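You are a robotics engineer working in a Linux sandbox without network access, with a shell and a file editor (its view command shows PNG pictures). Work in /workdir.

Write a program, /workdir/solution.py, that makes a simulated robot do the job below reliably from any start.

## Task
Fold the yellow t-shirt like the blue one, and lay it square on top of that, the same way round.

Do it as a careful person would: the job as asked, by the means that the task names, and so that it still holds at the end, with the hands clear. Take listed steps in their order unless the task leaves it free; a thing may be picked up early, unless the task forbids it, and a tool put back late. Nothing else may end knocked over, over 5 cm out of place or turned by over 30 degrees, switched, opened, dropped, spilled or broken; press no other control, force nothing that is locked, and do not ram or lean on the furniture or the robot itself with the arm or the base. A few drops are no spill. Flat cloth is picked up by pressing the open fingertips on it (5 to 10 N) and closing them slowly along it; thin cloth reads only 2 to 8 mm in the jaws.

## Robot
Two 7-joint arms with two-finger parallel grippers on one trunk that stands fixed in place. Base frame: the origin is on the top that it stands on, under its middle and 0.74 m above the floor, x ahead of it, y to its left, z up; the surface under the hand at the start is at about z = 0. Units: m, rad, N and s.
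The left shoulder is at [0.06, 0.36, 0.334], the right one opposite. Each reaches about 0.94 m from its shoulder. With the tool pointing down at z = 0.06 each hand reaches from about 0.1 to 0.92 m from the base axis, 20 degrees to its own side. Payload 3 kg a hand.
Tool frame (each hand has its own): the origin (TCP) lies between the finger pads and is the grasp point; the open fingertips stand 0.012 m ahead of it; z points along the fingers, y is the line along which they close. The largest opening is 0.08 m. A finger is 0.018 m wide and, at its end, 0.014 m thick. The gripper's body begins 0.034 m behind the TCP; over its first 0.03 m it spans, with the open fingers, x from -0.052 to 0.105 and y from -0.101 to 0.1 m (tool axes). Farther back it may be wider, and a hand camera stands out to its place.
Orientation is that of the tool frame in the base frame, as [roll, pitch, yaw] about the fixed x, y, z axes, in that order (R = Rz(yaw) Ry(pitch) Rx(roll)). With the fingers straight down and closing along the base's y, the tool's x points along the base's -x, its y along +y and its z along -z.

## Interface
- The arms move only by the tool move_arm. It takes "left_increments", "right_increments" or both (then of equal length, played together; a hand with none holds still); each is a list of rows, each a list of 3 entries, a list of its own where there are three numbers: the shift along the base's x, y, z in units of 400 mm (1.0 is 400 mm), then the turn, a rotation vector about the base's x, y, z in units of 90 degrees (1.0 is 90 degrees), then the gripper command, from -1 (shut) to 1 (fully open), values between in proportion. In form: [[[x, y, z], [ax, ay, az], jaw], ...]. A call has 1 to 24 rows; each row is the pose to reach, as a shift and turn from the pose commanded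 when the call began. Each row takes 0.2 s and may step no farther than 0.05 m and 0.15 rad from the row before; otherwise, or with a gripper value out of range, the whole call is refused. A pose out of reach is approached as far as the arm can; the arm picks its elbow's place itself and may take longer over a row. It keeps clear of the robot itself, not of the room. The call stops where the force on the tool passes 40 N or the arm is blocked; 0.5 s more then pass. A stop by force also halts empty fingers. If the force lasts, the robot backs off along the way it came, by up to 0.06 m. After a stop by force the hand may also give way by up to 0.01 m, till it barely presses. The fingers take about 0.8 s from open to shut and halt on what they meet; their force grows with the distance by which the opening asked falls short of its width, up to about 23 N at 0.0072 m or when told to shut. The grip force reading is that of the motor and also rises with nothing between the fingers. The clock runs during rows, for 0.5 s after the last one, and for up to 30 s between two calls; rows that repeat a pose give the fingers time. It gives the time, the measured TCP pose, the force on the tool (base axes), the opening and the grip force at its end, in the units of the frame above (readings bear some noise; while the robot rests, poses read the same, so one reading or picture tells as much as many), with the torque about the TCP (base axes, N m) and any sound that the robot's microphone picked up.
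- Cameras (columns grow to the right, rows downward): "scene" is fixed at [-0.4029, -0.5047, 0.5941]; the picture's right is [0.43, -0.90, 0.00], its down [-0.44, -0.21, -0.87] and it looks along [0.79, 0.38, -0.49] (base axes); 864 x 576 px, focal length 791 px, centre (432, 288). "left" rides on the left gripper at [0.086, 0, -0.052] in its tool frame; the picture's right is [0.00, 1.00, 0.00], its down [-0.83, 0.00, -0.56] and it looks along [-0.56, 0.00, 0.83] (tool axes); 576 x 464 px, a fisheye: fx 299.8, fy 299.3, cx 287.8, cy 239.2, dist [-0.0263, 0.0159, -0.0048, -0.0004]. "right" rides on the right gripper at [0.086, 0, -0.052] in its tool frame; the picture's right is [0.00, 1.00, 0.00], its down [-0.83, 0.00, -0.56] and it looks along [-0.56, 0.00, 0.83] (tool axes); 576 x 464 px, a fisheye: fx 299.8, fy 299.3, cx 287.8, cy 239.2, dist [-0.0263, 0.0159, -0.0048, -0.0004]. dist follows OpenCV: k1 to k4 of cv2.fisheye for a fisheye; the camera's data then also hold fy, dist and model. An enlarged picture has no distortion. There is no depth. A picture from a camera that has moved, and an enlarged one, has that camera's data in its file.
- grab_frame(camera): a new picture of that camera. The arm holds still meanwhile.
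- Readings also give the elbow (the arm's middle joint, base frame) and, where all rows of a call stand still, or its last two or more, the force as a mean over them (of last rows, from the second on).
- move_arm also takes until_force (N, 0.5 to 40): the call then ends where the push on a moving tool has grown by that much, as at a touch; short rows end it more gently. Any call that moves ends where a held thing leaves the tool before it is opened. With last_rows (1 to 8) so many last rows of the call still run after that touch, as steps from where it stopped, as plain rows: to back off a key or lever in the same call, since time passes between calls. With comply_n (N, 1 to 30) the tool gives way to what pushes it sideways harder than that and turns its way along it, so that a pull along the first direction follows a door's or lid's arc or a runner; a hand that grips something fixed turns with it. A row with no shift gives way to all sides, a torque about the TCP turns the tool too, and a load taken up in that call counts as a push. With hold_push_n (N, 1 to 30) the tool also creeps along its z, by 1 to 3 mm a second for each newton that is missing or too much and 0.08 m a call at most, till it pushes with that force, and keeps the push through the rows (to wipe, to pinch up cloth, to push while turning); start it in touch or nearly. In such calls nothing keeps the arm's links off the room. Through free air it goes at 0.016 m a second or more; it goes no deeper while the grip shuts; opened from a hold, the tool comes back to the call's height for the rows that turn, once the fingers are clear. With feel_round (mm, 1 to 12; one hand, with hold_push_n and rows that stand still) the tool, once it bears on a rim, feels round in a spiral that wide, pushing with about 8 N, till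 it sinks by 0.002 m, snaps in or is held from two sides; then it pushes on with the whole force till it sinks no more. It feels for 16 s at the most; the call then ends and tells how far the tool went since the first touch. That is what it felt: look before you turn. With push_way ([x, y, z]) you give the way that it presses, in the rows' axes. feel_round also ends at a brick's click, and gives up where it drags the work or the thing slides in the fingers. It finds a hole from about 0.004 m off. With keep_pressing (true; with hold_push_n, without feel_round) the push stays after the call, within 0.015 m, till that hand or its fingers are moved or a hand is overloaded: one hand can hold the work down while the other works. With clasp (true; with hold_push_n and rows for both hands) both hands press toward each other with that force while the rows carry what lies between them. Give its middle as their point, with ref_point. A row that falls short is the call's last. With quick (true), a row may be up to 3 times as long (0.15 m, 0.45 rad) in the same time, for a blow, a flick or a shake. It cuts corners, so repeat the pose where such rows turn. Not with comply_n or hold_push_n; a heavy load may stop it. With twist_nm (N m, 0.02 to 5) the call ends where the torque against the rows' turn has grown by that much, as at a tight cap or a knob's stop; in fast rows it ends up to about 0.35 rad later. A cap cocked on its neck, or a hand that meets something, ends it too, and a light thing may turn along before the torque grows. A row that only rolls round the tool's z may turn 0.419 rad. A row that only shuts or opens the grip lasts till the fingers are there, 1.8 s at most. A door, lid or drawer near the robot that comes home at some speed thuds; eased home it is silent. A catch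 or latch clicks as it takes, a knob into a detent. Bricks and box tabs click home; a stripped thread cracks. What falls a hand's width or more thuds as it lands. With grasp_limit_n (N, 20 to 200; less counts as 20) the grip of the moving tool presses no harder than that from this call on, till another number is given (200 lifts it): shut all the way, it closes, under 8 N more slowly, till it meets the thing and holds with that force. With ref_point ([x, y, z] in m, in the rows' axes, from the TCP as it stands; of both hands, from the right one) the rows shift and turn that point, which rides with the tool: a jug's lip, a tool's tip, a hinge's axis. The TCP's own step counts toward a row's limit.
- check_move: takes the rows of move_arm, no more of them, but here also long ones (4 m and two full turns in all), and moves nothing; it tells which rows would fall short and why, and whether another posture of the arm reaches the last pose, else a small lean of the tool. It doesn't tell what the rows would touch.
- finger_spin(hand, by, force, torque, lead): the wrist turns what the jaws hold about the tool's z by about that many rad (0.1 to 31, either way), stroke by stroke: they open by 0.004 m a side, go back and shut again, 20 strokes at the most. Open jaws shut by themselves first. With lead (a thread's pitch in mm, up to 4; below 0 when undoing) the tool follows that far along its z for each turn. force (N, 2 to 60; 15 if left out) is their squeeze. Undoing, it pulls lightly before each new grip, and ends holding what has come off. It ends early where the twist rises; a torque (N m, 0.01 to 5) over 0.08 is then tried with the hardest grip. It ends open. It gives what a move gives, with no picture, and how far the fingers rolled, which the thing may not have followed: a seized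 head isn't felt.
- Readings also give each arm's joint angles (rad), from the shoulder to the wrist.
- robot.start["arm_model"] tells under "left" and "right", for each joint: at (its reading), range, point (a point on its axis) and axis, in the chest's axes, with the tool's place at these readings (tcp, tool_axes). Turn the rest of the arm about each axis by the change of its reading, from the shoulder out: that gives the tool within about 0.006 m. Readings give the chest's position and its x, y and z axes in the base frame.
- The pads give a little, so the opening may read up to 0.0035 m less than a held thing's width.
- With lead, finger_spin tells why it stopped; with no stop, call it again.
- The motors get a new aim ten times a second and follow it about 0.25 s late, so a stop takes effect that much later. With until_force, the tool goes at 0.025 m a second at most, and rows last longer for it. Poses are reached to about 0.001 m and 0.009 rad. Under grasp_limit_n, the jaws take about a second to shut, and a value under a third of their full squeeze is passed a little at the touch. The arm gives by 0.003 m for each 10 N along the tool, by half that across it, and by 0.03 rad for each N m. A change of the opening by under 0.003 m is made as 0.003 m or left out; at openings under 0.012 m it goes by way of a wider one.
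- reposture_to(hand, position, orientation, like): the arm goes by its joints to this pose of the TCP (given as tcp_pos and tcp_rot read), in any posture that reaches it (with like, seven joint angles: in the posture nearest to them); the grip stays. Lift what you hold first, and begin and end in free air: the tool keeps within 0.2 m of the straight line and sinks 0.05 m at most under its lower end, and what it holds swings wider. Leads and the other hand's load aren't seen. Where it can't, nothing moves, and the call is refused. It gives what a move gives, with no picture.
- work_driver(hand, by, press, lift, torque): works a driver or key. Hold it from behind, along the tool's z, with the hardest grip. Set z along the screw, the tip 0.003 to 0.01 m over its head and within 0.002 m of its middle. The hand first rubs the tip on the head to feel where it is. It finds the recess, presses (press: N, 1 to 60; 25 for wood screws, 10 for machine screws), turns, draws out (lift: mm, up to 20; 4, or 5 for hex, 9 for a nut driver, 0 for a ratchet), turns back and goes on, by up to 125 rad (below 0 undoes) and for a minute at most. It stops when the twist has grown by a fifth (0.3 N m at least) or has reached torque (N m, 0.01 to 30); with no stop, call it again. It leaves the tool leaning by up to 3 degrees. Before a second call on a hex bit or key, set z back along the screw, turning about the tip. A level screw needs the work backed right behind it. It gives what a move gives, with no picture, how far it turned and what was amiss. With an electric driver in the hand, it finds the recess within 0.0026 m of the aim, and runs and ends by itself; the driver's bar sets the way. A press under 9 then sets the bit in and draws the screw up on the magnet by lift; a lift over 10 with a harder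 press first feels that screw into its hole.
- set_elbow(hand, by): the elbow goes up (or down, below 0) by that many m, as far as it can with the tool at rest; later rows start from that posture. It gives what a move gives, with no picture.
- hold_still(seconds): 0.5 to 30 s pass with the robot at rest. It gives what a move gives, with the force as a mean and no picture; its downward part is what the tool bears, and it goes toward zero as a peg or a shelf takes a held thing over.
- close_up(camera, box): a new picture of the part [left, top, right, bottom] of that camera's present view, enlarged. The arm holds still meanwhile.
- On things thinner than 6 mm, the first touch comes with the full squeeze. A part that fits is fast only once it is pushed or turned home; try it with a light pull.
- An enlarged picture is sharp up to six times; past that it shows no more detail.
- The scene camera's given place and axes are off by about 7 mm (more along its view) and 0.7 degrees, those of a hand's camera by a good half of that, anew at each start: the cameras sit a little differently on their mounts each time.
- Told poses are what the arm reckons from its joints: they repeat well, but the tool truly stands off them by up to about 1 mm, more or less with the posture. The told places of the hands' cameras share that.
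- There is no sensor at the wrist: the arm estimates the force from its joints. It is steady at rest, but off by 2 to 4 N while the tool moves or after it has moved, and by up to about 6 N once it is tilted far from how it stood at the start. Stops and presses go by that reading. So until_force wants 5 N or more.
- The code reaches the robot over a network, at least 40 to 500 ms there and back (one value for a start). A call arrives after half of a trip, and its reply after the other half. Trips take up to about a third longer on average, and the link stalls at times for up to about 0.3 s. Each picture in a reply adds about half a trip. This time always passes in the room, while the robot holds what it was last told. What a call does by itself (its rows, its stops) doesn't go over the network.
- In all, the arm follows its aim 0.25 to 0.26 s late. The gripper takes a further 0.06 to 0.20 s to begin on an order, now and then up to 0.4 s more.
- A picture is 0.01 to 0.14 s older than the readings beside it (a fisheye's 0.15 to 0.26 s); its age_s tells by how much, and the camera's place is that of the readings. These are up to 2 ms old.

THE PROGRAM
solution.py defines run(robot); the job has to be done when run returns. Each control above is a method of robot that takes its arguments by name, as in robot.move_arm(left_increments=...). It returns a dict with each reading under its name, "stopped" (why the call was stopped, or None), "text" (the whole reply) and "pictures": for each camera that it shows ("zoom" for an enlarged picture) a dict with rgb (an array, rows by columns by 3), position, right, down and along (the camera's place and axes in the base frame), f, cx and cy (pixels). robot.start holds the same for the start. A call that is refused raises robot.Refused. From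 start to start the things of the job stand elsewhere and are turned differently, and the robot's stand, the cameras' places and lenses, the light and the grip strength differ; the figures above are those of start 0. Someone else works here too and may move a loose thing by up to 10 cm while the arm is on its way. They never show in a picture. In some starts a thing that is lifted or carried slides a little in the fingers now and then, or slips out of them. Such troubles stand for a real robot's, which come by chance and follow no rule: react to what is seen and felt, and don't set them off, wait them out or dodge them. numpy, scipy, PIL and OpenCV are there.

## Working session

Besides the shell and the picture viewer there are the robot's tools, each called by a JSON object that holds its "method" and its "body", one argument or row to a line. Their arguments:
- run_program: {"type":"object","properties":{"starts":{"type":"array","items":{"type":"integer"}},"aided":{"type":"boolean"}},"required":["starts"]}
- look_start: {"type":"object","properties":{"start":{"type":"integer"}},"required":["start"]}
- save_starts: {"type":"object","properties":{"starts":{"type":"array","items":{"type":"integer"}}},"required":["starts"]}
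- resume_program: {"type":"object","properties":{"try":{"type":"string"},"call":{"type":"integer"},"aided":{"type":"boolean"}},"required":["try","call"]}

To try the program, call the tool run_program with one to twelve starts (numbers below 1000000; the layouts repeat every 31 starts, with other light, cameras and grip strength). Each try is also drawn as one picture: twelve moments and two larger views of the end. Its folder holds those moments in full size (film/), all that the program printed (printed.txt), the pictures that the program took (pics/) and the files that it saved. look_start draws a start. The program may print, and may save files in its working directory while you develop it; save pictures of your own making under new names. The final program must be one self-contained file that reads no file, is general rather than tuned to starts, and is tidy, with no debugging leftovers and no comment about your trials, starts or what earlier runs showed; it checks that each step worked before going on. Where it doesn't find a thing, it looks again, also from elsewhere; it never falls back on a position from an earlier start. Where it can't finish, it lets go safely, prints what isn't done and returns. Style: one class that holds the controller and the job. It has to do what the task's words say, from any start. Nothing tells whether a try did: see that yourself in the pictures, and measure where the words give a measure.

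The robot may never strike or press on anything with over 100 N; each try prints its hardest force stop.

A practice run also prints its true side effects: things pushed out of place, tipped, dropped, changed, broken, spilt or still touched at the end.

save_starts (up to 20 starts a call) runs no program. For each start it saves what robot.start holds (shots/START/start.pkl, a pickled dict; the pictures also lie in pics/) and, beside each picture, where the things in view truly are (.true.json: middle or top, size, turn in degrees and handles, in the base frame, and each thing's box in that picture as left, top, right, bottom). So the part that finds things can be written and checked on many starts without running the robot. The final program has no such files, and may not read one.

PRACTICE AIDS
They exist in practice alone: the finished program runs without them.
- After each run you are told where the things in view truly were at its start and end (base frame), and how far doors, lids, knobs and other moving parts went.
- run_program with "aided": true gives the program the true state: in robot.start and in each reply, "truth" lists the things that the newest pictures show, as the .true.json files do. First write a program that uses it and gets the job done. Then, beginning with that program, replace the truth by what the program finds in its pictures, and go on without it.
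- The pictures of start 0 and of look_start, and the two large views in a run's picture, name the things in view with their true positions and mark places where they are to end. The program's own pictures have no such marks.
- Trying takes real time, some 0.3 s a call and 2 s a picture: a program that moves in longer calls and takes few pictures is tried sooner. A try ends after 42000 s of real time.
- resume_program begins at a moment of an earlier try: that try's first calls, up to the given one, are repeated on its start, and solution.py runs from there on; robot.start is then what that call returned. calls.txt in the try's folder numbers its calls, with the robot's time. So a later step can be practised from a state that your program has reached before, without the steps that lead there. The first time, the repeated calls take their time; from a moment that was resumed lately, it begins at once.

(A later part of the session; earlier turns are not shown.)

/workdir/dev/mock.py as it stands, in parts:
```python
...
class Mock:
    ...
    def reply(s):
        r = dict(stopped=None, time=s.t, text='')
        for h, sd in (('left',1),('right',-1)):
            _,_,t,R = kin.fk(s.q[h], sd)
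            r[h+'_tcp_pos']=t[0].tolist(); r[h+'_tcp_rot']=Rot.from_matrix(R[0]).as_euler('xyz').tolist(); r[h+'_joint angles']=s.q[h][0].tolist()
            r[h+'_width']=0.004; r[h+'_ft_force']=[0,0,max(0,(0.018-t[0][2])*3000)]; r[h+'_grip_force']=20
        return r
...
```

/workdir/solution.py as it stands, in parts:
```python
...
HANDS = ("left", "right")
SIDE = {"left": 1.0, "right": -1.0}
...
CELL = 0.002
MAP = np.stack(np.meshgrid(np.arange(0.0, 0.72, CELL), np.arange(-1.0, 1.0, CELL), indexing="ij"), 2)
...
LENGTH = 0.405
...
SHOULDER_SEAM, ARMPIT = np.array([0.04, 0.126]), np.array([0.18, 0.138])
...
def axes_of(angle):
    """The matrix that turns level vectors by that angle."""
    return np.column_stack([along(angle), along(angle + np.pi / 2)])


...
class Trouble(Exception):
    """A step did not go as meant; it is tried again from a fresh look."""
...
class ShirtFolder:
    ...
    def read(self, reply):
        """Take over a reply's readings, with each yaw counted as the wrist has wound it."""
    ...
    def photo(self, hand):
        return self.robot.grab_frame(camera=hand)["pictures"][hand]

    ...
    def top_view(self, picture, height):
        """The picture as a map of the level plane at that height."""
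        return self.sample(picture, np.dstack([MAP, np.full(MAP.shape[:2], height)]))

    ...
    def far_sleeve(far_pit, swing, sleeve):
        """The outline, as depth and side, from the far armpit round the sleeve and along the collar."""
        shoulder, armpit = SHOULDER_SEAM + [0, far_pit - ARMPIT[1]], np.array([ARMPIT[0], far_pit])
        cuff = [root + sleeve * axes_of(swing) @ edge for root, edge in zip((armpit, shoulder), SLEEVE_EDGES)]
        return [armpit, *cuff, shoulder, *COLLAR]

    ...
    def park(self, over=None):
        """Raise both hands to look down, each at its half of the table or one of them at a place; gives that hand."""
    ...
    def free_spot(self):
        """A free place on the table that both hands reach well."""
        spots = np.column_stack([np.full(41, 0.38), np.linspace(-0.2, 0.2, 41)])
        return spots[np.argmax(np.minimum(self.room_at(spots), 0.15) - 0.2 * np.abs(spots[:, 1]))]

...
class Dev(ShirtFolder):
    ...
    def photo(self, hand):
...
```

```bash
cd /workdir && cat src/40_job.py
```

```text
    # ---------------------------------------------------------------- looking

    def survey(self):
        """Find the pile and the shirt, from other places too if need be, and map the table."""
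        for over in (None, (0.4, 0.1), (0.3, 0.55), (0.3, -0.55)):
            self.park(over)
            pictures = {h: self.photo(h) for h in HANDS}
            shirt = self.yellow(np.where(MAP[..., 1:] > 0, *(self.top_view(pictures[h], 0.01) for h in HANDS)))
            piles = [(abs(pile.middle[1] - self.pose[h][1]), pile) for h in HANDS if (pile := self.find_pile(pictures[h]))]
            if piles:
                self.pile = min(piles, key=lambda found: found[0])[1]
            if shirt.any() and (piles or self.pile and self.beyond(self.pile, MAP[shirt]).min() < 0):
                self.shirt_at = MAP[shirt].mean(0)
                self.map_table(pictures)
                self.trace("survey", table=self.table, walls=self.walls, pile=np.hstack(self.pile), shirt=self.shirt_at)
                return
        raise Trouble("the yellow shirt or the blue one is not to be seen")

    def close_look(self, place):
        """A sharp picture from above a place."""
        hand = self.park(place)
        self.trace("look", hand=hand)
        return self.robot.close_up(camera=hand, box=[108, 20, 468, 380])["pictures"]["zoom"]

    def look(self, height=0.004):
        """A sharp picture of the shirt, and its patch on the map."""
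        for _ in range(3):
            picture, expected = self.close_look(self.shirt_at), self.shirt_at
            view = self.top_view(picture, height)
            mask = self.yellow(view)
            self.trace("view", view=view)
            if not mask.any():
                self.survey()
                continue
            self.shirt_at = MAP[mask].mean(0)
            if np.linalg.norm(self.shirt_at - expected) < 0.1:
                return picture, mask
        raise Trouble("the shirt is not to be seen whole")

    def within(self, mask, point, inset):
        """The point of a patch nearest to one given that lies inset from its rim and clear of the table's edge."""
        points = MAP[(ndimage.distance_transform_edt(mask) * CELL >= inset) & (MAP[..., 0] < self.table[0] - 0.025)]
        if not len(points):
            raise Trouble("no part of the shirt lies where it can be pinched")
        return points[np.argmin(np.linalg.norm(points - point, axis=1))]

    def corner_near(self, mask, point, way):
        """The shirt's corner that points that way near a point."""
        near = mask & (np.linalg.norm(MAP - point, axis=2) < 0.045) & (MAP[..., 0] < self.table[0])
        return self.tip_of(near, way)[0] if near.any() else point

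    # ------------------------------------------------------------ spreading out

    def hang_length(self, hand):
        """How far the shirt hangs below a hand, as the other hand's camera sees it."""
        picture, top = self.photo(OTHER[hand]), self.pose[hand][:3]
        across = np.r_[left_of(unit(top[:2] - picture["position"][:2])), 0]
        drop, aside = np.meshgrid(np.arange(0, top[2] + 0.03, CELL), np.arange(-0.2, 0.2, CELL), indexing="ij")
        mask = self.yellow(self.sample(picture, top + aside[..., None] * across - drop[..., None] * [0, 0, 1]))
        if not mask.any():
            raise Trouble("the shirt does not hang from the hand")
        return min(drop[mask].max(), 0.5)

    def take_lowest(self, hand):
        """Let the shirt hang from a hand, trail its lowest end onto the table and pinch that with the other hand."""
        other, side, spot = OTHER[hand], SIDE[hand], self.free_spot()
        held, idle = self.pose[hand], self.pose[other]
        watch = self.at(other, spot + [0.02, -side * 0.3], 0.34, side * np.pi / 2, tilt=-0.3, opening=0.08)
        aside = self.at(other, (max(idle[0], 0.36), -side * max(-side * idle[1], -side * watch[1])), max(idle[2], 0.32))
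        yaw = np.clip(held[3] * -side, 0.0, 2.0) * -side
        self.go({hand: [self.at(hand, 0.7 * held[:2] + 0.3 * spot, max(0.3, held[2])), self.at(hand, spot, 0.55, yaw)],
                 other: [aside, watch]}, [LOOSE, HOLDING])
        length = self.hang_length(hand)
        self.trace("state", length=length)
        self.go({hand: [self.at(hand, spot, min(length + 0.02, 0.54)),
                        self.at(hand, spot + [0.03, side * 0.25], max(length - 0.21, 0.1))],
                 other: [self.at(other, spot + [0.02, -side * 0.26], 0.32, tilt=0.0),
                         self.at(other, spot + [0.02, -side * 0.07], 0.24, tilt=0.25)]}, [LOOSE, HOLDING], 0.035)
        view = self.top_view(self.photo(other), 0.004)
        mask = self.yellow(view) & (np.linalg.norm(MAP - spot, axis=2) < 0.2)
        if not mask.any():
            raise Trouble("the shirt's end did not reach the table")
        tip, out = self.tip_of(mask, [0, -side])
        self.trace("tip", view=view, points=[tip])
        self.take(({other: Grip(tip - 0.018 * out, left_of(out), 0.04, anchored=False)}, {}))
        return length

    def hand_over_hand(self, hand, from_corner):
        """Work on to a cuff and the opposite hem corner, and lay the shirt down from those."""
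        for turn in range(6):
            if self.take_lowest(hand) > 0.42 and (turn or from_corner):
                middle = 1.5 * self.free_spot()[1]
                self.go({h: [self.at(h, self.pose[h], 0.15 + self.pose[h][2] / 2),
                             self.at(h, (0.42, middle + SIDE[h] * 0.2), 0.37)] for h in HANDS}, [LOOSE, HOLDING])
                span = self.stretch()
                if span > 0.43:
                    cloth = [(0, left) for left in (-span / 2, -0.1, 0, 0.1, span / 2)] + [(0.23, -0.1), (0.23, 0.1)]
                    spot = self.find_spot(span, cloth)
                    self.lay(spot, span - 0.01, 0.26)
                    self.shirt_at = spot[0] + 0.1 * along(spot[1])
                    return
            self.release([hand], 0.07)
            hand = OTHER[hand]
        raise Trouble("the shirt does not come to hang by its corners")

    def shake_out(self):
        """Pick the shirt up by any end and get it by two opposite corners."""
        self.survey()
        _, mask = self.look(0.012)
        neck = max((1, -1), key=lambda neck: -abs(self.side_spot(neck)[0][1] + 0.2 * neck))
        inside = self.beyond(self.pile, MAP)
        if (mask & (inside < -0.05)).any():
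            place = self.within(mask, self.pile.middle, 0.005)
            grips = [Grip(place, along(self.pile.heading + turn), 0.05, PILE_TOP + 0.006, False) for turn in (0, 1.57)]
        else:
            tips = (self.tip_of(mask & (inside > 0.02), along(angle)) for angle in np.arange(0, 6.2, 0.5))
            grips = [Grip(self.within(mask, tip - 0.02 * out, 0.005), left_of(out), 0.05, 0.002, False) for tip, out in tips]

        def cost(option):
            hand, grip = option
            return (self.reach(hand, grip.place) + max(0, 0.06 - self.room_at(grip.place)[0]) - 0.02 * neck * SIDE[hand]
                    + max(0, grip.place[0] - self.table[0] + 0.05) + 0.01 * self.chance.random())

        taken = self.take(*(({hand: grip}, {}) for hand, grip in sorted(product(HANDS, grips), key=cost)[:6]))
        self.hand_over_hand(*taken, from_corner=False)

    def side_spot(self, neck):
        """The spot for the shirt laid down from one side, with its neck to the left (1) or right (-1)."""
        body = [(outward, neck * left) for outward in (0, 0.22) for left in (-0.19, -0.1, 0, 0.1, 0.2)]
        return self.find_spot(0.35, body + [(0.3, neck * 0.11)])

    def turn_over(self, shoulder, hem, span=None):
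        """Lift the shirt by a shoulder and the hem on that side, and trail it down with that side nearest.

        Without a span, the distance for the hands is found by feel."""
        neck = np.sign(shoulder.place[1] - hem.place[1])
        grips = dict(zip(HANDS, (shoulder, hem)[::int(neck)]))
        spot = self.side_spot(neck)
        apart = grips["left"].place - grips["right"].place
        turn = wrap(spot[1] + np.pi / 2 - heading(apart))
        way = self.laying(spot, span or min(np.linalg.norm(apart), 0.34), 0.3 if span else 0.34, turn)
        for h in HANDS:
            way[h].insert(0, (*(0.6 * grips[h].place + 0.4 * np.array(way[h][0][:2])), 0.2, 0.4 * turn))
        route = self.take((grips, way))
        if span:
            self.set_down(route)
        else:
            self.follow({h: poses[:2] for h, poses in route.items()})
            self.lay(spot, self.stretch(), 0.34)
        self.shirt_at = spot[0] + 0.13 * along(spot[1])

    def shoulder_grip(self, lie, mask):
        return Grip(self.within(mask, lie.collar + [0.045, 0.103] @ lie.frame, 0.012), lie.frame[1], 0.04, anchored=False)

    def open_out(self):
        """From the slanting lie, lift the far shoulder and its hem corner; the neck is to end where both hands reach it."""
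        for _ in range(3):
            self.survey()
            _, mask = self.look()
            lie = self.fit_slanting(mask)
            self.trace("slanting", shape=lie.shape, error=lie.error, lines=[lie.corners])
            if lie.error > 0.012 or abs(lie.shape[4]) > 0.6 or lie.shape[5] < 0.6:
                break
            tip, out = self.tip_of(mask, unit(lie.corners[0] - lie.corners[-1]))
            hem = Grip(tip - 0.013 * out, left_of(out), 0.04, anchored=False)
            neck = np.sign(lie.collar[1] - tip[1])
            if neck * self.side_spot(neck)[0][1] < 0.11:
                self.turn_over(self.shoulder_grip(lie, mask), hem)
                return
            hand = HANDS[int(neck < 0)]
            self.take(({hand: hem}, {}))
            self.hand_over_hand(hand, from_corner=True)
        raise Mess("the shirt does not lie spread between its corners")

    def lay_flat(self):
        """Turn the shirt over till it lies flat on its face with the near side folded in; gives how it lies."""
        for _ in range(6):
            picture, mask = self.look()
            lie = self.fit_flat(mask)
            front = self.neckline(picture, lie.collar, lie.frame, 0.004, (0.3, 1.45))[0]
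            near_top, near_hem, _, far_hem, near_length, far_length, _, _ = lie.shape
            self.trace("lie", shape=lie.shape, error=lie.error, front=front, lines=[lie.corners])
            if lie.error > 0.014:
                break
            clean = lie.error < 0.006 and min(near_length, far_length) > 0.385
            if clean and front < 0.62 and 0.075 < near_top < 0.112 and 0.2 < near_hem + far_hem < 0.255:
                return lie, mask
            shoulder, out = self.shoulder_grip(lie, mask), unit(lie.corners[1] - lie.corners[0])
            corner = self.corner_near(mask, lie.corners[1], out + lie.frame[0])
            hem = self.within(mask, corner - 0.048 * out - 0.014 * lie.frame[0], 0.011)
            span = np.clip(np.linalg.norm(shoulder.place - hem), 0.345, 0.36) + 0.005 if clean else None
            self.trace("grips", points=[shoulder.place, hem])
            self.turn_over(shoulder, Grip(hem, out, 0.04, anchored=False), span)
        raise Mess("the shirt does not come to lie flat")

    # ------------------------------------------------------------------ folding

    def fold_side(self):
        """With the shirt flat on its face, fold the far hem corner and sleeve in to the blue shirt's width."""
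        lie, mask = self.lay_flat()
        down = unit(lie.corners[0] - lie.corners[-1])
        out = left_of(down) * np.sign(lie.frame[1] @ left_of(down))
        top = lie.collar + [0.03, np.clip(WIDTHS[0] - lie.shape[0], 0.085, 0.1)] @ lie.frame
        crease = unit(lie.corners[0] + WIDTHS[1] * out - top)
        out = unit(out - (out @ crease) * crease)
        corner = self.corner_near(mask, lie.corners[1], out + down)
        pair = [Grip(self.within(mask, lie.corners[4], 0.016), out, 0.032),
                Grip(self.within(mask, corner - 0.009 * out - 0.014 * down, 0.006), out, 0.032)]
        grips, way = dict(zip(HANDS, sorted(pair, key=lambda grip: -grip.place[1]))), {}
        for h, grip in grips.items():
            held = grip.place - grip.gap / 2 * out
            radius = (held - top) @ out
            height = 0.028 if grip is pair[0] else 0.022
            way[h] = self.and_off([(*(held - (radius * (1 - c) + 0.006 * (c < 0)) * out), height + s * max(radius, 0.02), 0)
                                   for c, s in ((0.55, 0.55), (0.0, 0.9), (-0.65, 0.55), (-1.0, 0.0))])
        self.trace("fold", points=[g.place for g in pair], lines=[[top, top + 0.4 * crease]])
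        self.put(self.take((grips, way)))
        self.collar = heading(-down)

    def tuck_in(self):
        """Fold in what still sticks out at the strip's sides; gives the strip and its patch."""
        for _ in range(4):
            _, mask = self.look(0.006)
            strip = self.fit_box(mask, self.collar)
            rim, across = self.outline(mask), along(strip.heading + np.pi / 2)
            aside = (rim - strip.middle) @ across
            tip, over = rim[np.argmax(np.abs(aside))], np.abs(aside).max() - strip.width / 2
            self.trace("strip", box=np.hstack(strip), over=over, lines=[self.rim_of(strip)])
            if not (0.38 < strip.length < 0.45 and 0.155 < strip.width < 0.21):
                break
            if over < 0.015:
                return strip, mask
            out = across * np.sign((tip - strip.middle) @ across)
            grip = Grip(self.within(mask, tip - 0.011 * out, 0.008), out, 0.032)
            held = grip.place - 0.016 * out
            travel = (held - strip.middle) @ out - strip.width / 2 + np.clip(1.7 * over, 0.04, 0.09)
            way = self.and_off([(*(held - share * travel * out), 0.033 + rise * travel, 0)
                                for share, rise in ((0.15, 0.2), (0.45, 0.35), (0.8, 0.2), (1.0, 0.0))])
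            self.put(self.take(*self.either_hand(grip, way)))
        raise Mess("the shirt's sides are not folded in neatly")

    def fold_in_half(self):
        """Carry the strip's shoulders over to its hem, having drawn it in till both hands reach that far."""
        strip, mask = self.tuck_in()
        out = along(strip.heading)
        across = left_of(out) * np.sign(-out[1])
        depth, side = MAP[mask] @ out, MAP[mask] @ across
        last, first = np.percentile(depth, [1, 99.8])
        lines = np.percentile(side[np.abs(depth - first + 0.06) < 0.015], [1, 99]) + [0.02, -0.02]
        shoulders = [depth[np.abs(side - line) < 0.006].max() for line in lines]
        hem_ends = np.percentile(side[depth < last + 0.05], [1, 99])
        hem = last * out + hem_ends.mean() * across
        near, options = HANDS[int(hem[1] < 0)], []
        for limit, hands in product((0.27, 0.21), ((OTHER[near], near), (near, OTHER[near]))):
            pull = max(abs(hem[1]) - limit, 0.0) / abs(out[1])
            fold, grips, ways = (first + last) / 2 + pull - 0.009, {}, {}
            for h, line, shoulder in zip(hands, lines, shoulders):
                grips[h] = Grip((shoulder - 0.012) * out + line * across, out, 0.036, 0.002)
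                radius = shoulder - 0.028 + pull - fold
                stations = [(radius - 0.7 * pull - 0.015, 0.075, 0), (radius - 0.045, 0.13, 0)]
                stations += [(c * radius, 0.03 + s * radius, (1 - c) / 2)
                             for c, s in ((-0.1, 0.86), (-0.55, 0.58), (-0.9, 0.2), (-1.0, 0.0))]
                ways[h] = self.and_off([(*((fold + ahead) * out + (line + share * (hem_ends.mean() - lines.mean())) * across),
                                         height, 0) for ahead, height, share in stations])
            options.append((grips, ways))
        self.trace("half", hem=hem, length=first - last, points=[g.place for g in grips.values()])
        route = self.take(*options)
        hem += ((sum(route[h][-2, :2] - ways[h][-2, :2] for h in HANDS) / 2) @ out + pull) * out
        self.follow({h: poses[:3] for h, poses in route.items()}, 0.03)
        shift = self.hem_shift(OTHER[near], hem, out, np.ptp(hem_ends))
        self.put({h: poses[3:] + np.outer([0.6, 1, 1, 1], np.r_[shift, np.zeros(5)]) for h, poses in route.items()})
        self.shirt_at, self.collar = hem + 0.1 * out, heading(-out)

    def hem_shift(self, hand, hem, out, width):
        """How far the middle of the strip's hem lies from where it is expected."""
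        view = self.top_view(self.photo(hand), 0.004)
        ahead, aside = ((MAP[self.yellow(view)] - hem) @ axes_of(heading(out))).T
        near = (np.abs(ahead) < 0.09) & (np.abs(aside) < 0.14)
        if near.sum() < 300:
            return np.zeros(2)
        end = np.percentile(ahead[near], 3)
        sides = np.percentile(aside[near & (ahead < end + 0.05)], [1, 99])
        shift = np.clip([end, sides.mean() * (abs(np.ptp(sides) - width) < 0.02)], -0.04, 0.04)
        self.trace("hem", view=view, end=end, sides=sides, width=width, points=[hem, hem + axes_of(heading(out)) @ shift])
        return axes_of(heading(out)) @ shift

    # ----------------------------------------------------------------- stacking

    def inspect(self, level):
        """The folded shirt and its patch, having seen that it is neat and shows its collar."""
        picture, mask = self.look(level + 0.012)
        box = self.fit_box(mask, self.collar)
        self.collar = box.heading
        frame = -axes_of(box.heading).T
        front, offset = self.neckline(picture, box.middle - (box.length / 2 + 0.008) * frame[0], frame, level + 0.018)
        over, fill = self.beyond(box, self.outline(mask)).max(), mask.sum() * CELL ** 2 / (box.length * box.width)
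        self.trace("packet", box=np.hstack(box), front=front, offset=offset, over=over, fill=fill, lines=[self.rim_of(box), self.rim_of(self.pile)])
        if not (0.17 < box.length < 0.26 and 0.15 < box.width < 0.23 and over < 0.04):
            raise Mess("the shirt is not folded neatly")
        return box, mask

    def find_stage(self, box):
        """The best place beside the pile for the folded shirt to lie with a corner of its fold toward the pile."""
        found = []
        for side, bearing in product((1, -1), np.arange(0, 2 * np.pi, 0.06)):
            corner, way = np.array([-box.length, side * box.width]) / 2, along(bearing)
            ray = self.pile.middle - np.outer(np.arange(0.1, 0.3, 0.004), way)
            start = ray[np.argmax(self.beyond(self.pile, ray) > 0.05)]
            stage = box._replace(middle=start - np.linalg.norm(corner) * way, heading=bearing - heading(corner))
            turn = wrap(stage.heading - box.heading)
            rims = np.vstack([self.rim_of(box._replace(middle=box.middle + share * (stage.middle - box.middle),
                                                       heading=box.heading + share * turn)) for share in (0.4, 0.7, 1)])
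            cost = 0.1 * abs(wrap(stage.heading - self.pile.heading)) + 10 * max(0, 0.025 - self.room_at(rims).min())
            cost += 2 * np.max([0, 0.06 - rims[:, 0].min(), rims[:, 0].max() - self.table[0],
                                self.table[1] - rims[:, 1].min(), rims[:, 1].max() - self.table[2]])
            cost += 0.5 * min(self.reach(h, stage.middle) for h in HANDS) + 2 * max(0, 0.2 - np.linalg.norm(stage.middle))
            cost += 0.5 * min(self.reach(h, start) + self.reach(h, self.pile.middle + 0.11 * way) for h in HANDS)
            found.append((cost, stage))
        cost, stage = min(found, key=lambda option: option[0])
        self.trace("stages", best=np.array([[cost, *stage.middle, wrap(stage.heading - self.pile.heading)]]))
        return stage

    def climb(self, box, mask):
        """Draw the folded shirt onto the pile by the nearest corner of its fold."""
        corner = min(self.rim_of(box)[2:5:2], key=lambda point: np.linalg.norm(point - self.pile.middle))
        out = unit(corner - box.middle)
        tip = self.corner_near(mask, corner, out)
        grip = Grip(tip - 0.014 * out, out, 0.04, 0.003)
        held, onward = grip.place - 0.017 * out, unit(self.pile.middle - tip)
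        end = self.pile.middle + (np.linalg.norm(held - box.middle) + 0.003) * onward
        turn = wrap(heading(onward) - heading(out))
        way = self.and_off([(*(held + 0.012 * onward), 0.06, 0), (*(held + 0.055 * onward), 0.085, turn),
                            (*self.pile.middle, 0.078, turn), (*end, 0.066, turn)])
        self.put(self.take(*self.either_hand(grip, way)), 0.022)
        self.shirt_at = self.pile.middle

    def stack(self):
        """Slide the folded shirt up to the pile and draw it on, corner first."""
        self.survey()
        box, mask = self.inspect(0.0)
        for _ in range(3):
            stage = self.find_stage(box)
            self.slide(box, stage, 0.003, 7.0)
            self.collar = stage.heading
            self.pile = self.find_pile(self.close_look(self.pile.middle)) or self.pile
            box, mask = self.inspect(0.0)
            self.trace("staged", pile=np.hstack(self.pile), off=box.middle - stage.middle, turn=wrap(box.heading - stage.heading))
            gap = self.beyond(self.pile, self.rim_of(box)).min()
            if np.linalg.norm(box.middle - stage.middle) < 0.04 and abs(wrap(box.heading - stage.heading)) < 0.25 and gap > 0.025:
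                self.climb(box, mask)
                return
        raise Trouble("the shirt does not come to lie beside the pile")

    def square_up(self):
        """Slide and turn the shirt on the pile till their edges agree."""
        for _ in range(5):
            box, _ = self.inspect(PILE_TOP)
            shift, turn = self.pile.middle - box.middle, wrap(self.pile.heading - box.heading)
            self.trace("square", shift=shift, turn=turn)
            if np.linalg.norm(shift) > 0.09:
                raise Mess("the shirt is not on the pile")
            if np.linalg.norm(shift) < 0.009 and abs(turn) < 0.07:
                return
            self.slide(box, box._replace(middle=box.middle + shift + np.clip(0.6 * shift, -0.008, 0.008),
                                         heading=box.heading + turn + np.clip(turn, -0.2, 0.2)), PILE_TOP + 0.006, 4.5)
            self.collar = box.heading + 0.8 * turn
        raise Trouble("the shirt does not lie square on the pile")

    # ------------------------------------------------------------------ the job

    def work(self, rounds=4):
        """Go through the steps; one that fails is tried again, and a shirt out of shape is begun anew."""
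        steps = (self.shake_out, self.open_out, self.fold_side, self.fold_in_half, self.stack, self.square_up)
        done = failures = 0
        while done < len(steps):
            try:
                steps[done]()
                done, failures = done + 1, 0
            except (Trouble, self.robot.Refused) as trouble:
                self.trace("state", "TROUBLE", steps[done].__name__, trouble)
                self.let_go()
                failures += 1
                if isinstance(trouble, Mess) or failures > 2:
                    rounds -= 1
                    if not rounds:
                        print(f"Not done: the yellow shirt is not folded and laid on the blue one ({trouble}).")
                        return
                    done = failures = 0
        print("Done: the yellow shirt lies folded on the blue one.")
```

```bash
cd /workdir && cat dev/build.sh dev/devbase.py dev/e12.py dev/mock.py dev/dry.py dev/dryall.sh dev/dryall.py dev/m.py
```

```text
#!/bin/sh
# build.sh [experiment.py]: core for offline tests, and solution.py
cd /workdir; cat src/[0-9]*.py > tmp/core.py
[ -n "$1" ] && cat tmp/core.py dev/devbase.py "$1" > solution.py && python -m py_compile solution.py
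true


import os, time, pickle


class Dev(ShirtFolder):
    def __init__(self, robot):
        self.t0 = time.time()
        self.S = int(os.getcwd().split('start')[-1].split('_')[0]) if 'start' in os.getcwd() else 0
        self.tee = None
        self.nshot = 0
        super().__init__(robot)
        for h in HANDS:
            if robot.start[h + '_width'] < 0.02:
                self.opening[h] = 0.0
        self.read(robot.start)

    def trace(self, *words, **things):
        np.set_printoptions(precision=3, suppress=True, linewidth=250)
        s = self.state
        view, pts, lines = things.pop('view', None), things.pop('points', ()), things.pop('lines', ())
        if view is not None:
            self.view = view
        if words[0] == 'look':
            self.photo(things.pop('hand'))
            return
        if words[0] == 'view':
            self.shot_y = self.shirt_at[1]
            return
        if words[0] in ('tip', 'hem'):
            self.shot_y = pts[0][1]
        if words[0] == 'stages':
            self.late = True
        if words[0] in ('spot', 'pile', 'floor', 'fits') and not getattr(self, 'verbose', False):
            return
        if view is not None or len(pts) or len(lines):
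            self.shot(words[0], self.view, pts, lines)
        if words and words[0] in ('pinched', 'state', 'hanging'):
            words += tuple(f"{h[0]}:{self.pose[h][:6]} F{s[h+'_ft_force']} w={s[h+'_width']} q={np.round(s[h+'_joint angles'],1).tolist()}" for h in HANDS)
        with open('log.txt', 'a') as f:
            print(f"{s['time']:6.1f} {time.time()-self.t0:5.0f}", *words, *(f"{k}={np.round(v,3) if isinstance(v,(float,np.floating,np.ndarray)) else v}" for k, v in things.items()), file=f)

    def photo(self, hand):
        r = self.robot.grab_frame(camera=hand)
        self.state = dict(self.state, time=r.get('time', self.state['time']))
        for t in r.get('truth', []):
            if 'yellow' in t['name']:
                self.tee = t
                if t.get('own_corners') == getattr(self, 'last_corners', None):
                    continue
                self.last_corners = t.get('own_corners')
                c = np.array(t['own_corners']); a, b = c[1] - c[0], np.array(t['neck']) - c[0]
                self.trace(f'<{hand}>', 'cross', round(a[0] * b[1] - a[1] * b[0], 3), t.get('own_corners'), 'neck', t.get('neck'), 'open', t.get('lies_open'), 'top', t['top_z'], {k: v for k, v in t.items() if k not in ('name', 'centre', 'corners', 'top_z', 'own_corners', 'lies_open', 'neck', 'box')} or '')
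            elif 'folded' in t['name'] and getattr(self, 'late', False):
                self.trace('   ', t['name'], t['centre'], {k: v for k, v in t.items() if 'deg' in k or 'turn' in k or 'yaw' in k})
        return r['pictures'][hand]

    def send(self, rows, **options):
        r = super().send(rows, **options)
        if r['stopped']:
            self.trace('STOP', r['stopped'][:140])
        return r

    def ease(self, route, stiffness, rounds):
        r = super().ease(route, stiffness, rounds)
        if r[2] > 0.008 and rounds > 2:
            ch = {h: np.vstack([self.pose[h], p]) for h, p in r[0].items()}
            n = len(next(iter(ch.values()))) - 1
            f = self.faults({h: self.spread(c, np.full(n, 8))[None] for h, c in ch.items()})[0].reshape(n, 8, -1).max(1)
            names = [h[0] + '.' + k for h in HANDS if h in ch for k in 'joint lag wall mast foot table self'.split()] + ['arms']
            self.trace('  faults', [(int(i), names[j], round(float(f[i, j]), 3)) for i, j in zip(*np.nonzero(f > 0.006))], {h: np.round(p[[0, -1], :6], 2).tolist() for h, p in r[0].items()})
        return r

    def shot(self, tag, view, pts=(), lines=()):
        im = np.ascontiguousarray(view[::-1, ::-1])
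        px = lambda p: (int(round((MAP[0, -1, 1] - p[1]) / CELL)), int(round((MAP[-1, 0, 0] - p[0]) / CELL)))
        for x in np.arange(0.1, 0.71, 0.1):
            for y in np.arange(-0.9, 0.91, 0.1):
                cv2.circle(im, px((x, y)), 1 if abs(y) > .01 else 2, (255, 255, 255), -1)
        for i, p in enumerate(pts):
            cv2.circle(im, px(p), 3, [(255, 0, 0), (0, 255, 0), (0, 0, 255), (255, 0, 255), (0, 255, 255)][i % 5], -1)
        for l in lines:
            cv2.polylines(im, [np.array([px(p) for p in l])], True, (0, 255, 255), 1)
        c = px((0, getattr(self, 'shot_y', -0.35)))[0]
        self.nshot += 1
        cv2.imwrite(f'v{self.nshot:02d}_{tag}.png', im[40:-10, max(c - 210, 0):c + 210, ::-1])


def run(robot):
    x = Dev(robot)
    x.work(2)
"""offline stand-in for the robot: kinematics only"""
import sys, pickle; sys.path.insert(0,'/workdir/dev')
import numpy as np, kin
from scipy.spatial.transform import Rotation as Rot
class Mock:
    class Refused(Exception): pass
    def __init__(s, start):
        s.n = start
        s.start = pickle.load(open(f'/workdir/shots/{start}/start.pkl','rb'))
        s.q = {h: np.array(s.start[h+'_joint angles'])[None] for h in ('left','right')}; s.t = 0; s.hist=[]
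    def reply(s):
        r = dict(stopped=None, time=s.t, text='')
        for h, sd in (('left',1),('right',-1)):
            _,_,t,R = kin.fk(s.q[h], sd)
            r[h+'_tcp_pos']=t[0].tolist(); r[h+'_tcp_rot']=Rot.from_matrix(R[0]).as_euler('xyz').tolist(); r[h+'_joint angles']=s.q[h][0].tolist()
            r[h+'_width']=0.004; r[h+'_ft_force']=[0,0,max(0,(0.018-t[0][2])*3000)]; r[h+'_grip_force']=20
        return r
    def move_arm(s, **kw):
        for h, sd in (('left',1),('right',-1)):
            rows = kw.get(h+'_increments')
            if not rows: continue
            _,_,t,R = kin.fk(s.q[h], sd); last=(np.zeros(3),Rot.identity())
            for sh, tu, j in rows:
                sh=np.array(sh)*.4; tu=Rot.from_rotvec(np.array(tu)*np.pi/2)
                assert np.linalg.norm(sh-last[0])<=(.15 if kw.get('quick') else .05) and (tu*last[1].inv()).magnitude()<=(.45 if kw.get('quick') else .15), 'step'
                last=(sh,tu)
                p=t[0]+sh
                if kw.get('until_force'): p[2]=max(p[2],0.014)
                s.q[h]=kin.ik(s.q[h],sd,p,tu.as_matrix()@R[0])
            n=len(rows)
        s.t += .2*n+.7
        return s.reply()
    def reposture_to(s, hand, position, orientation, like):
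        s.q[hand]=kin.ik(np.array(like,float), 1 if hand=='left' else -1, np.array(position), Rot.from_euler('xyz',orientation).as_matrix(), it=20); s.t+=2
        return s.reply()
    def hold_still(s, seconds): s.t+=seconds; return s.reply()
    def grab_frame(s, camera):
        import glob, vis
        d = glob.glob(f'/workdir/runs/00[567]_start{s.n}/pics/')[0]
        p = vis.load(d + {'left': '002_left.png', 'right': '003_right.png', 'scene': '000_scene.png'}[camera])
        return dict(pictures={camera: p}, time=s.t, truth=s.truth)
    def close_up(s, camera, box):
        r = s.grab_frame(camera); r['pictures']['zoom'] = r['pictures'][camera]; return r
    truth = [dict(name='yellow', own_corners=[[.25,-.6,0],[.48,-.55,0],[.48,-.2,0],[.1,-.3,0]], neck=[.3,-.18,0], top_z=0.01)]
import sys, os, time; sys.path[:0]=['/workdir/dev','/workdir']
S=int(sys.argv[1]); os.makedirs(f'/workdir/tmp/dry_start{S}',exist_ok=True); os.chdir(f'/workdir/tmp/dry_start{S}')
if os.path.exists('log.txt'): os.remove('log.txt')
import solution as so; from mock import Mock
exec(sys.argv[2] if len(sys.argv)>2 else '')
so.run(Mock(S)); print(open('log.txt').read())
#!/bin/sh
cd /workdir; (python dev/dryall.py $(seq 0 2 30) > tmp/a.txt 2>&1 & python dev/dryall.py $(seq 1 2 30) > tmp/b.txt 2>&1; wait); cat tmp/a.txt tmp/b.txt | grep -v '^ \?[0-9]*$'
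"""kinematic dry run of the late stages on every layout with synthetic masks"""
import sys, os, time; sys.path[:0]=['/workdir/dev','/workdir']
import numpy as np, cv2
import solution as so; from mock import Mock
from solution import *
def poly(c):
    m=np.zeros(MAP.shape[:2],np.uint8); cv2.fillPoly(m,[np.round(((np.array(c)-MAP[0,0])/CELL)[:,::-1]).astype(np.int32)],1); return m>0
class S(Dev):
    def shot(s,*a,**k): pass
    def look(s,height=0):
        s.park(MAP[s.mask].mean(0)); s.shirt_at=MAP[s.mask].mean(0); s.view=None; return None,s.mask
    def neckline(s,*a): return 0.1,np.zeros(2)
    def hem_shift(s,*a): return np.zeros(2)
    def slide(s,box,goal,level,push):
        super().slide(box,goal,level,push); s.mask=poly(s.rim_of(goal))
    def ease(s,route,st,rounds):
        r=super().ease(route,st,rounds)
        return r
    def follow(s,route,step=0.045):
        for p in route.values():
            low=p[p[:,2]<0.12]
            if len(low): s.tilt=max(getattr(s,'tilt',0),np.abs(low[:,4:6]).max())
        super().follow(route,step)
    def plan(s,*a,**k):
        s.cost,r=super().plan(*a,**k); return s.cost,r
    def clear(s,options,detour=False):
        s.seen=[]
        try: r=super().clear(options,detour)
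        except NoWay: s.noway+=1; raise
        c,w=min(q for q in s.seen if q[1]<.02); s.worst=max(s.worst,w); s.top=max(getattr(s,'top',0),c); return r
    def trace(s,*w,**k):
        if w[0]=='plan': s.seen.append((k['cost'],k['worst']))
        if w[0]=='stages': s.note+=f" st{np.round(k['best'][0],2).tolist()}"
        k.pop('view',None); super().trace(*w,**k)
only=os.environ.get('ONLY','')
for n in map(int,sys.argv[1:]):
    d=f'/workdir/tmp/dry_start{n}'; os.makedirs(d,exist_ok=True); os.chdir(d)
    if os.path.exists('log.txt'): os.remove('log.txt')
    x=S(Mock(n)); x.noway=x.worst=0; x.note=''; x.survey()
    necks=[k for k in (1,-1) if k*x.side_spot(k)[0][1]<0.11]
    line=f'{n:2d}'
    neck=(necks or [1])[int(os.environ.get('NECK',0))]; (mid,ang)=x.side_spot(neck)
    out=along(ang); down=-neck*left_of(out); fr=np.array([down,out]); collar=mid-0.22*down+0.1*out
    flat=np.array([(0.42,-.095),(0.42,.138),*x.far_sleeve(.138,0,1),(0.028,-.095)])
    x.mask=poly(collar+flat@fr)&(MAP[...,0]<x.table[0]+.015)
    def step(name,f):
        global line
        x.noway=x.worst=x.tilt=x.top=0; x.note=''; t=time.time()
        if only and name not in only: return True
        try: f(); ok=''
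        except Trouble as e: ok=' FAIL '+str(e)
        line+=f" | {name}{x.note} cost {x.top:.1f} worst {x.worst*1e3:.0f} tilt {x.tilt:.2f} noway {x.noway} {time.time()-t:.0f}s{ok}" if (ok or x.noway or x.worst>.009 or x.tilt>.55) else ''
        x.opening={h:.04 for h in HANDS}; x.read(x.robot.reply())
        return not ok
    step('side',x.fold_side)
    x.collar=heading(-down)
    x.mask=poly(collar+np.array([(0.42,-.09),(0.42,.09),(.028,.092),*COLLAR,(.028,-.095)])@fr)
    step('half',x.fold_in_half)
    if only and 'half' not in only: x.shirt_at=collar+.31*down; x.shirt_at[1]=np.clip(x.shirt_at[1],-.21,.21); x.collar=heading(down)
    x.mask=poly(x.rim_of(Box(x.shirt_at,x.collar,.215,.185)))
    step('stack',x.stack)
    x.collar=x.collar if abs(wrap(x.collar-x.pile.heading))<1 else x.pile.heading+.3
    x.mask=poly(x.rim_of(Box(x.pile.middle+[.01,.01],x.collar,.215,.185)))
    def sq():
        box,_=x.inspect(PILE_TOP); t=wrap(x.pile.heading-box.heading); x.slide(box,x.pile._replace(heading=x.pile.heading+np.clip(t,-.2,.2)),.046,4.5); x.park()
    step('square',sq)
    print(line,flush=True)
import sys; sys.path.insert(0,'/workdir/dev')
from vis import *
# usage: m.py out cols width patterns...
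out, cols, w = sys.argv[1], int(sys.argv[2]), int(sys.argv[3])
fs = [f for p in sys.argv[4:] for f in sorted(glob.glob(p)) if '/000_' not in f]
save(out, montage(fs, cols, w, [f.split('/')[1].split('_')[1][5:] + ' ' + os.path.basename(f)[:-4] for f in fs]))
```

```bash
cd /workdir && dev/build.sh dev/e12.py && cat > dev/dryearly.py <<'EOF'
"""kinematic dry run of the early stages with synthetic masks"""
import sys, os, time; sys.path[:0]=['/workdir/dev','/workdir']
import numpy as np, cv2
import solution as so; from mock import Mock
from solution import *
def poly(c):
    m=np.zeros(MAP.shape[:2],np.uint8); cv2.fillPoly(m,[np.round(((np.array(c)-MAP[0,0])/CELL)[:,::-1]).astype(np.int32)],1); return m>0
class S(Dev):
    mask=None
    def shot(s,*a,**k): pass
    def look(s,height=0):
        if s.mask is None:
            s.park(); pictures={h:s.photo(h) for h in HANDS}
            m=s.yellow(np.where(MAP[..., 1:] > 0, *(s.top_view(pictures[h], 0.01) for h in HANDS)))
        else: m=s.mask
        s.park(MAP[m].mean(0)); s.shirt_at=MAP[m].mean(0); s.view=None; return None,m
    def hang_length(s,hand):
        s.nh=getattr(s,'nh',0)+1; s.fake=poly(s.free_spot()+np.array([[-.03,-.05*SIDE[hand]],[.03,0],[.05,.2*SIDE[hand]],[-.05,.2*SIDE[hand]]]))
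        return [.33,.45,.47][min(s.nh-1,2)]
    def yellow(s,im):
        f=getattr(s,'fake',None); s.fake=None
        return f if f is not None else super().yellow(im)
    def stretch(s):
        try: super().stretch()
        except Trouble: pass
        return s.span
    def plan(s,*a,**k):
        s.cost,r=super().plan(*a,**k); return s.cost,r
    def clear(s,options,detour=False):
        s.seen=[]
        try: r=super().clear(options,detour)
        except NoWay: s.noway+=1; raise
        c,w=min(q for q in s.seen if q[1]<.02); s.worst=max(s.worst,w); s.top=max(getattr(s,'top',0),c); return r
    def trace(s,*w,**k):
        if w[0]=='plan': s.seen.append((k['cost'],k['worst']))
        k.pop('view',None); super().trace(*w,**k)
    def lay(s,spot,span,depth):
        s.spot=spot; super().lay(spot,span,depth)
for n in map(int,sys.argv[1:]):
    d=f'/workdir/tmp/dry_start{n}'; os.makedirs(d,exist_ok=True); os.chdir(d)
    if os.path.exists('log.txt'): os.remove('log.txt')
    x=S(Mock(n)); x.view=None; line=f'{n:2d}'
    def step(name,f):
        global line
        x.noway=x.worst=x.top=0; t=time.time()
        try: f(); ok=''
        except Trouble as e: ok=' FAIL '+str(e)
        line+=f" | {name} cost {x.top:.1f} worst {x.worst*1e3:.0f} noway {x.noway} {time.time()-t:.0f}s{ok}"
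        x.opening={h:.04 for h in HANDS}; x.read(x.robot.reply())
        return not ok
    x.span=.48
    if step('shake',x.shake_out):
      mid,ang=x.spot
      for side in (1,-1):
        c=np.array([(LENGTH,ARMPIT[1]), *x.far_sleeve(ARMPIT[1],0,1), SHOULDER_SEAM*[1,-1], (.12,-.21)])
        fr=axes_of(ang-side*(np.pi/2+.85)).T*[[1],[side]]
        c=c@fr; c+=mid-(c[0]+c[-1])/2
        x.mask=poly(c)&(MAP[...,0]<x.table[0]+.015); x.span=.34; x.shirt_at=mid
        calls=[]
        def hoh(hand,from_corner): calls.append(1); raise Trouble('(flip)')
        x.hand_over_hand=hoh
        x.survey=lambda: x.park()
        step(f'open{side}',x.open_out)
    print(line,flush=True)
EOF
(timeout 560 python dev/dryearly.py 17 8 0 14 25 > tmp/a.txt 2>&1 & timeout 560 python dev/dryearly.py 28 26 30 6 21 > tmp/b.txt 2>&1; wait); cat tmp/a.txt tmp/b.txt
```

```text
17 | shake cost 0.1 worst 1 noway 0 1s | open1 cost 1.1 worst 3 noway 0 3s | open-1 cost 0.6 worst 4 noway 0 1s FAIL (flip)
 8 | shake cost 0.1 worst 1 noway 0 1s | open1 cost 1.1 worst 3 noway 0 3s | open-1 cost 0.6 worst 4 noway 0 1s FAIL (flip)
 0 | shake cost 0.1 worst 1 noway 0 2s | open1 cost 0.4 worst 1 noway 0 2s | open-1 cost 0.2 worst 0 noway 0 3s
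14 | shake cost 0.3 worst 3 noway 0 2s | open1 cost 1.0 worst 5 noway 0 1s FAIL (flip) | open-1 cost 5.2 worst 3 noway 0 4s
25 | shake cost 0.1 worst 1 noway 0 2s | open1 cost 0.1 worst 0 noway 2 3s FAIL no clear way for the arms | open-1 cost 1.9 worst 4 noway 0 1s FAIL (flip)
28 | shake cost 0.9 worst 1 noway 0 2s | open1 cost 0.2 worst 1 noway 0 2s | open-1 cost 0.3 worst 1 noway 0 3s
26 | shake cost 5.1 worst 8 noway 0 2s | open1 cost 0.2 worst 1 noway 0 3s | open-1 cost 1.6 worst 3 noway 0 3s
30 | shake cost 0.1 worst 1 noway 0 2s | open1 cost 0.1 worst 1 noway 2 2s FAIL no clear way for the arms | open-1 cost 0.6 worst 3 noway 0 1s FAIL (flip)
 6 | shake cost 0.1 worst 1 noway 0 1s | open1 cost 1.1 worst 4 noway 0 1s FAIL (flip) | open-1 cost 2.0 worst 3 noway 0 3s
21 | shake cost 0.1 worst 1 noway 0 1s | open1 cost 0.1 worst 0 noway 2 3s FAIL no clear way for the arms | open-1 cost 0.7 worst 3 noway 0 1s FAIL (flip)
```

```bash
cd /workdir && for n in 30 25; do grep -n "faults\|slanting" tmp/dry_start$n/log.txt | cut -c1-420; done
```

```text
29:  67.9     2 slanting shape=[ 0.404  0.137  0.121 -0.209 -0.032  0.997] error=0.001
30:  67.9     3   faults [(1, 'l.joint', 0.012), (1, 'l.lag', 0.011), (1, 'r.joint', 0.012), (2, 'l.joint', 0.07), (2, 'l.lag', 0.037), (2, 'r.joint', 0.01), (3, 'l.joint', 0.101), (3, 'l.lag', 0.009), (4, 'l.joint', 0.105), (4, 'l.lag', 0.008), (5, 'l.joint', 0.054), (6, 'l.joint', 0.042), (6, 'l.lag', 0.014), (7, 'r.joint', 0.008), (7, 'r.lag', 0.017)] {'left': [[0.43, -0.0, 0.3, -2.06, 0.17, -0.0], [0.24, -0.21, 0
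31:  67.9     3   faults [(1, 'l.joint', 0.012), (1, 'l.lag', 0.011), (2, 'l.joint', 0.07), (2, 'l.lag', 0.037), (2, 'r.joint', 0.021), (2, 'r.lag', 0.009), (3, 'l.joint', 0.101), (3, 'l.lag', 0.009), (3, 'r.lag', 0.024), (4, 'l.joint', 0.105), (4, 'l.lag', 0.008), (5, 'l.joint', 0.054), (6, 'l.joint', 0.042), (6, 'l.lag', 0.014), (7, 'r.joint', 0.009), (7, 'r.lag', 0.024), (8, 'r.joint', 0.055), (8, 'r.lag', 0.017)]
33:  67.9     4   faults [(1, 'l.joint', 0.012), (1, 'l.lag', 0.011), (1, 'r.joint', 0.012), (2, 'l.joint', 0.07), (2, 'l.lag', 0.037), (2, 'r.joint', 0.01), (3, 'l.joint', 0.101), (3, 'l.lag', 0.009), (4, 'l.joint', 0.105), (4, 'l.lag', 0.008), (5, 'l.joint', 0.054), (6, 'l.joint', 0.042), (6, 'l.lag', 0.014), (7, 'r.joint', 0.008), (7, 'r.lag', 0.017)] {'left': [[0.43, -0.0, 0.3, -2.06, 0.17, -0.0], [0.24, -0.21, 0
34:  67.9     4   faults [(1, 'l.joint', 0.012), (1, 'l.lag', 0.011), (2, 'l.joint', 0.07), (2, 'l.lag', 0.037), (2, 'r.joint', 0.021), (2, 'r.lag', 0.009), (3, 'l.joint', 0.101), (3, 'l.lag', 0.009), (3, 'r.lag', 0.024), (4, 'l.joint', 0.105), (4, 'l.lag', 0.008), (5, 'l.joint', 0.054), (6, 'l.joint', 0.042), (6, 'l.lag', 0.014), (7, 'r.joint', 0.009), (7, 'r.lag', 0.024), (8, 'r.joint', 0.055), (8, 'r.lag', 0.017)]
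38:  71.3     4 slanting shape=[ 0.404  0.138  0.121 -0.21  -0.031  1.002] error=0.001
30:  67.2     2 slanting shape=[ 0.405  0.137  0.121 -0.209 -0.056  1.002] error=0.001
31:  67.2     3   faults [(2, 'l.joint', 0.068), (2, 'l.lag', 0.019), (3, 'l.joint', 0.04), (3, 'l.lag', 0.013)] {'left': [[0.41, -0.02, 0.3, -2.06, 0.17, -0.0], [0.2, -0.24, 0.02, -1.61, -0.01, -0.01]], 'right': [[0.4, -0.57, 0.3, -1.68, 0.17, 0.0], [0.24, -0.57, 0.02, -1.16, 0.29, -0.07]]}
32:  67.2     4   faults [(2, 'l.joint', 0.066), (2, 'l.lag', 0.02), (3, 'l.joint', 0.037), (3, 'l.lag', 0.014)] {'left': [[0.41, -0.02, 0.3, -2.1, 0.09, -0.02], [0.2, -0.24, 0.02, -1.63, -0.04, -0.02]], 'right': [[0.4, -0.57, 0.3, 0.95, 0.2, 0.14], [0.24, -0.57, 0.02, 1.98, -0.26, 0.06]]}
35:  69.1     5   faults [(2, 'l.joint', 0.068), (2, 'l.lag', 0.019), (3, 'l.joint', 0.04), (3, 'l.lag', 0.013)] {'left': [[0.41, -0.02, 0.3, -2.06, 0.17, -0.0], [0.2, -0.24, 0.02, -1.61, -0.01, -0.01]], 'right': [[0.42, -0.54, 0.3, -1.68, 0.17, 0.0], [0.24, -0.57, 0.02, -1.16, 0.29, -0.07]]}
36:  69.1     5   faults [(2, 'l.joint', 0.065), (2, 'l.lag', 0.019), (3, 'l.joint', 0.038), (3, 'l.lag', 0.012)] {'left': [[0.41, -0.02, 0.3, -2.06, 0.16, -0.0], [0.2, -0.24, 0.02, -1.61, -0.01, -0.01]], 'right': [[0.42, -0.54, 0.3, 0.98, 0.18, 0.04], [0.24, -0.57, 0.02, 1.98, -0.29, 0.07]]}
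40:  72.9     5 slanting shape=[ 0.404  0.138  0.121 -0.209 -0.054  1.009] error=0.001
```

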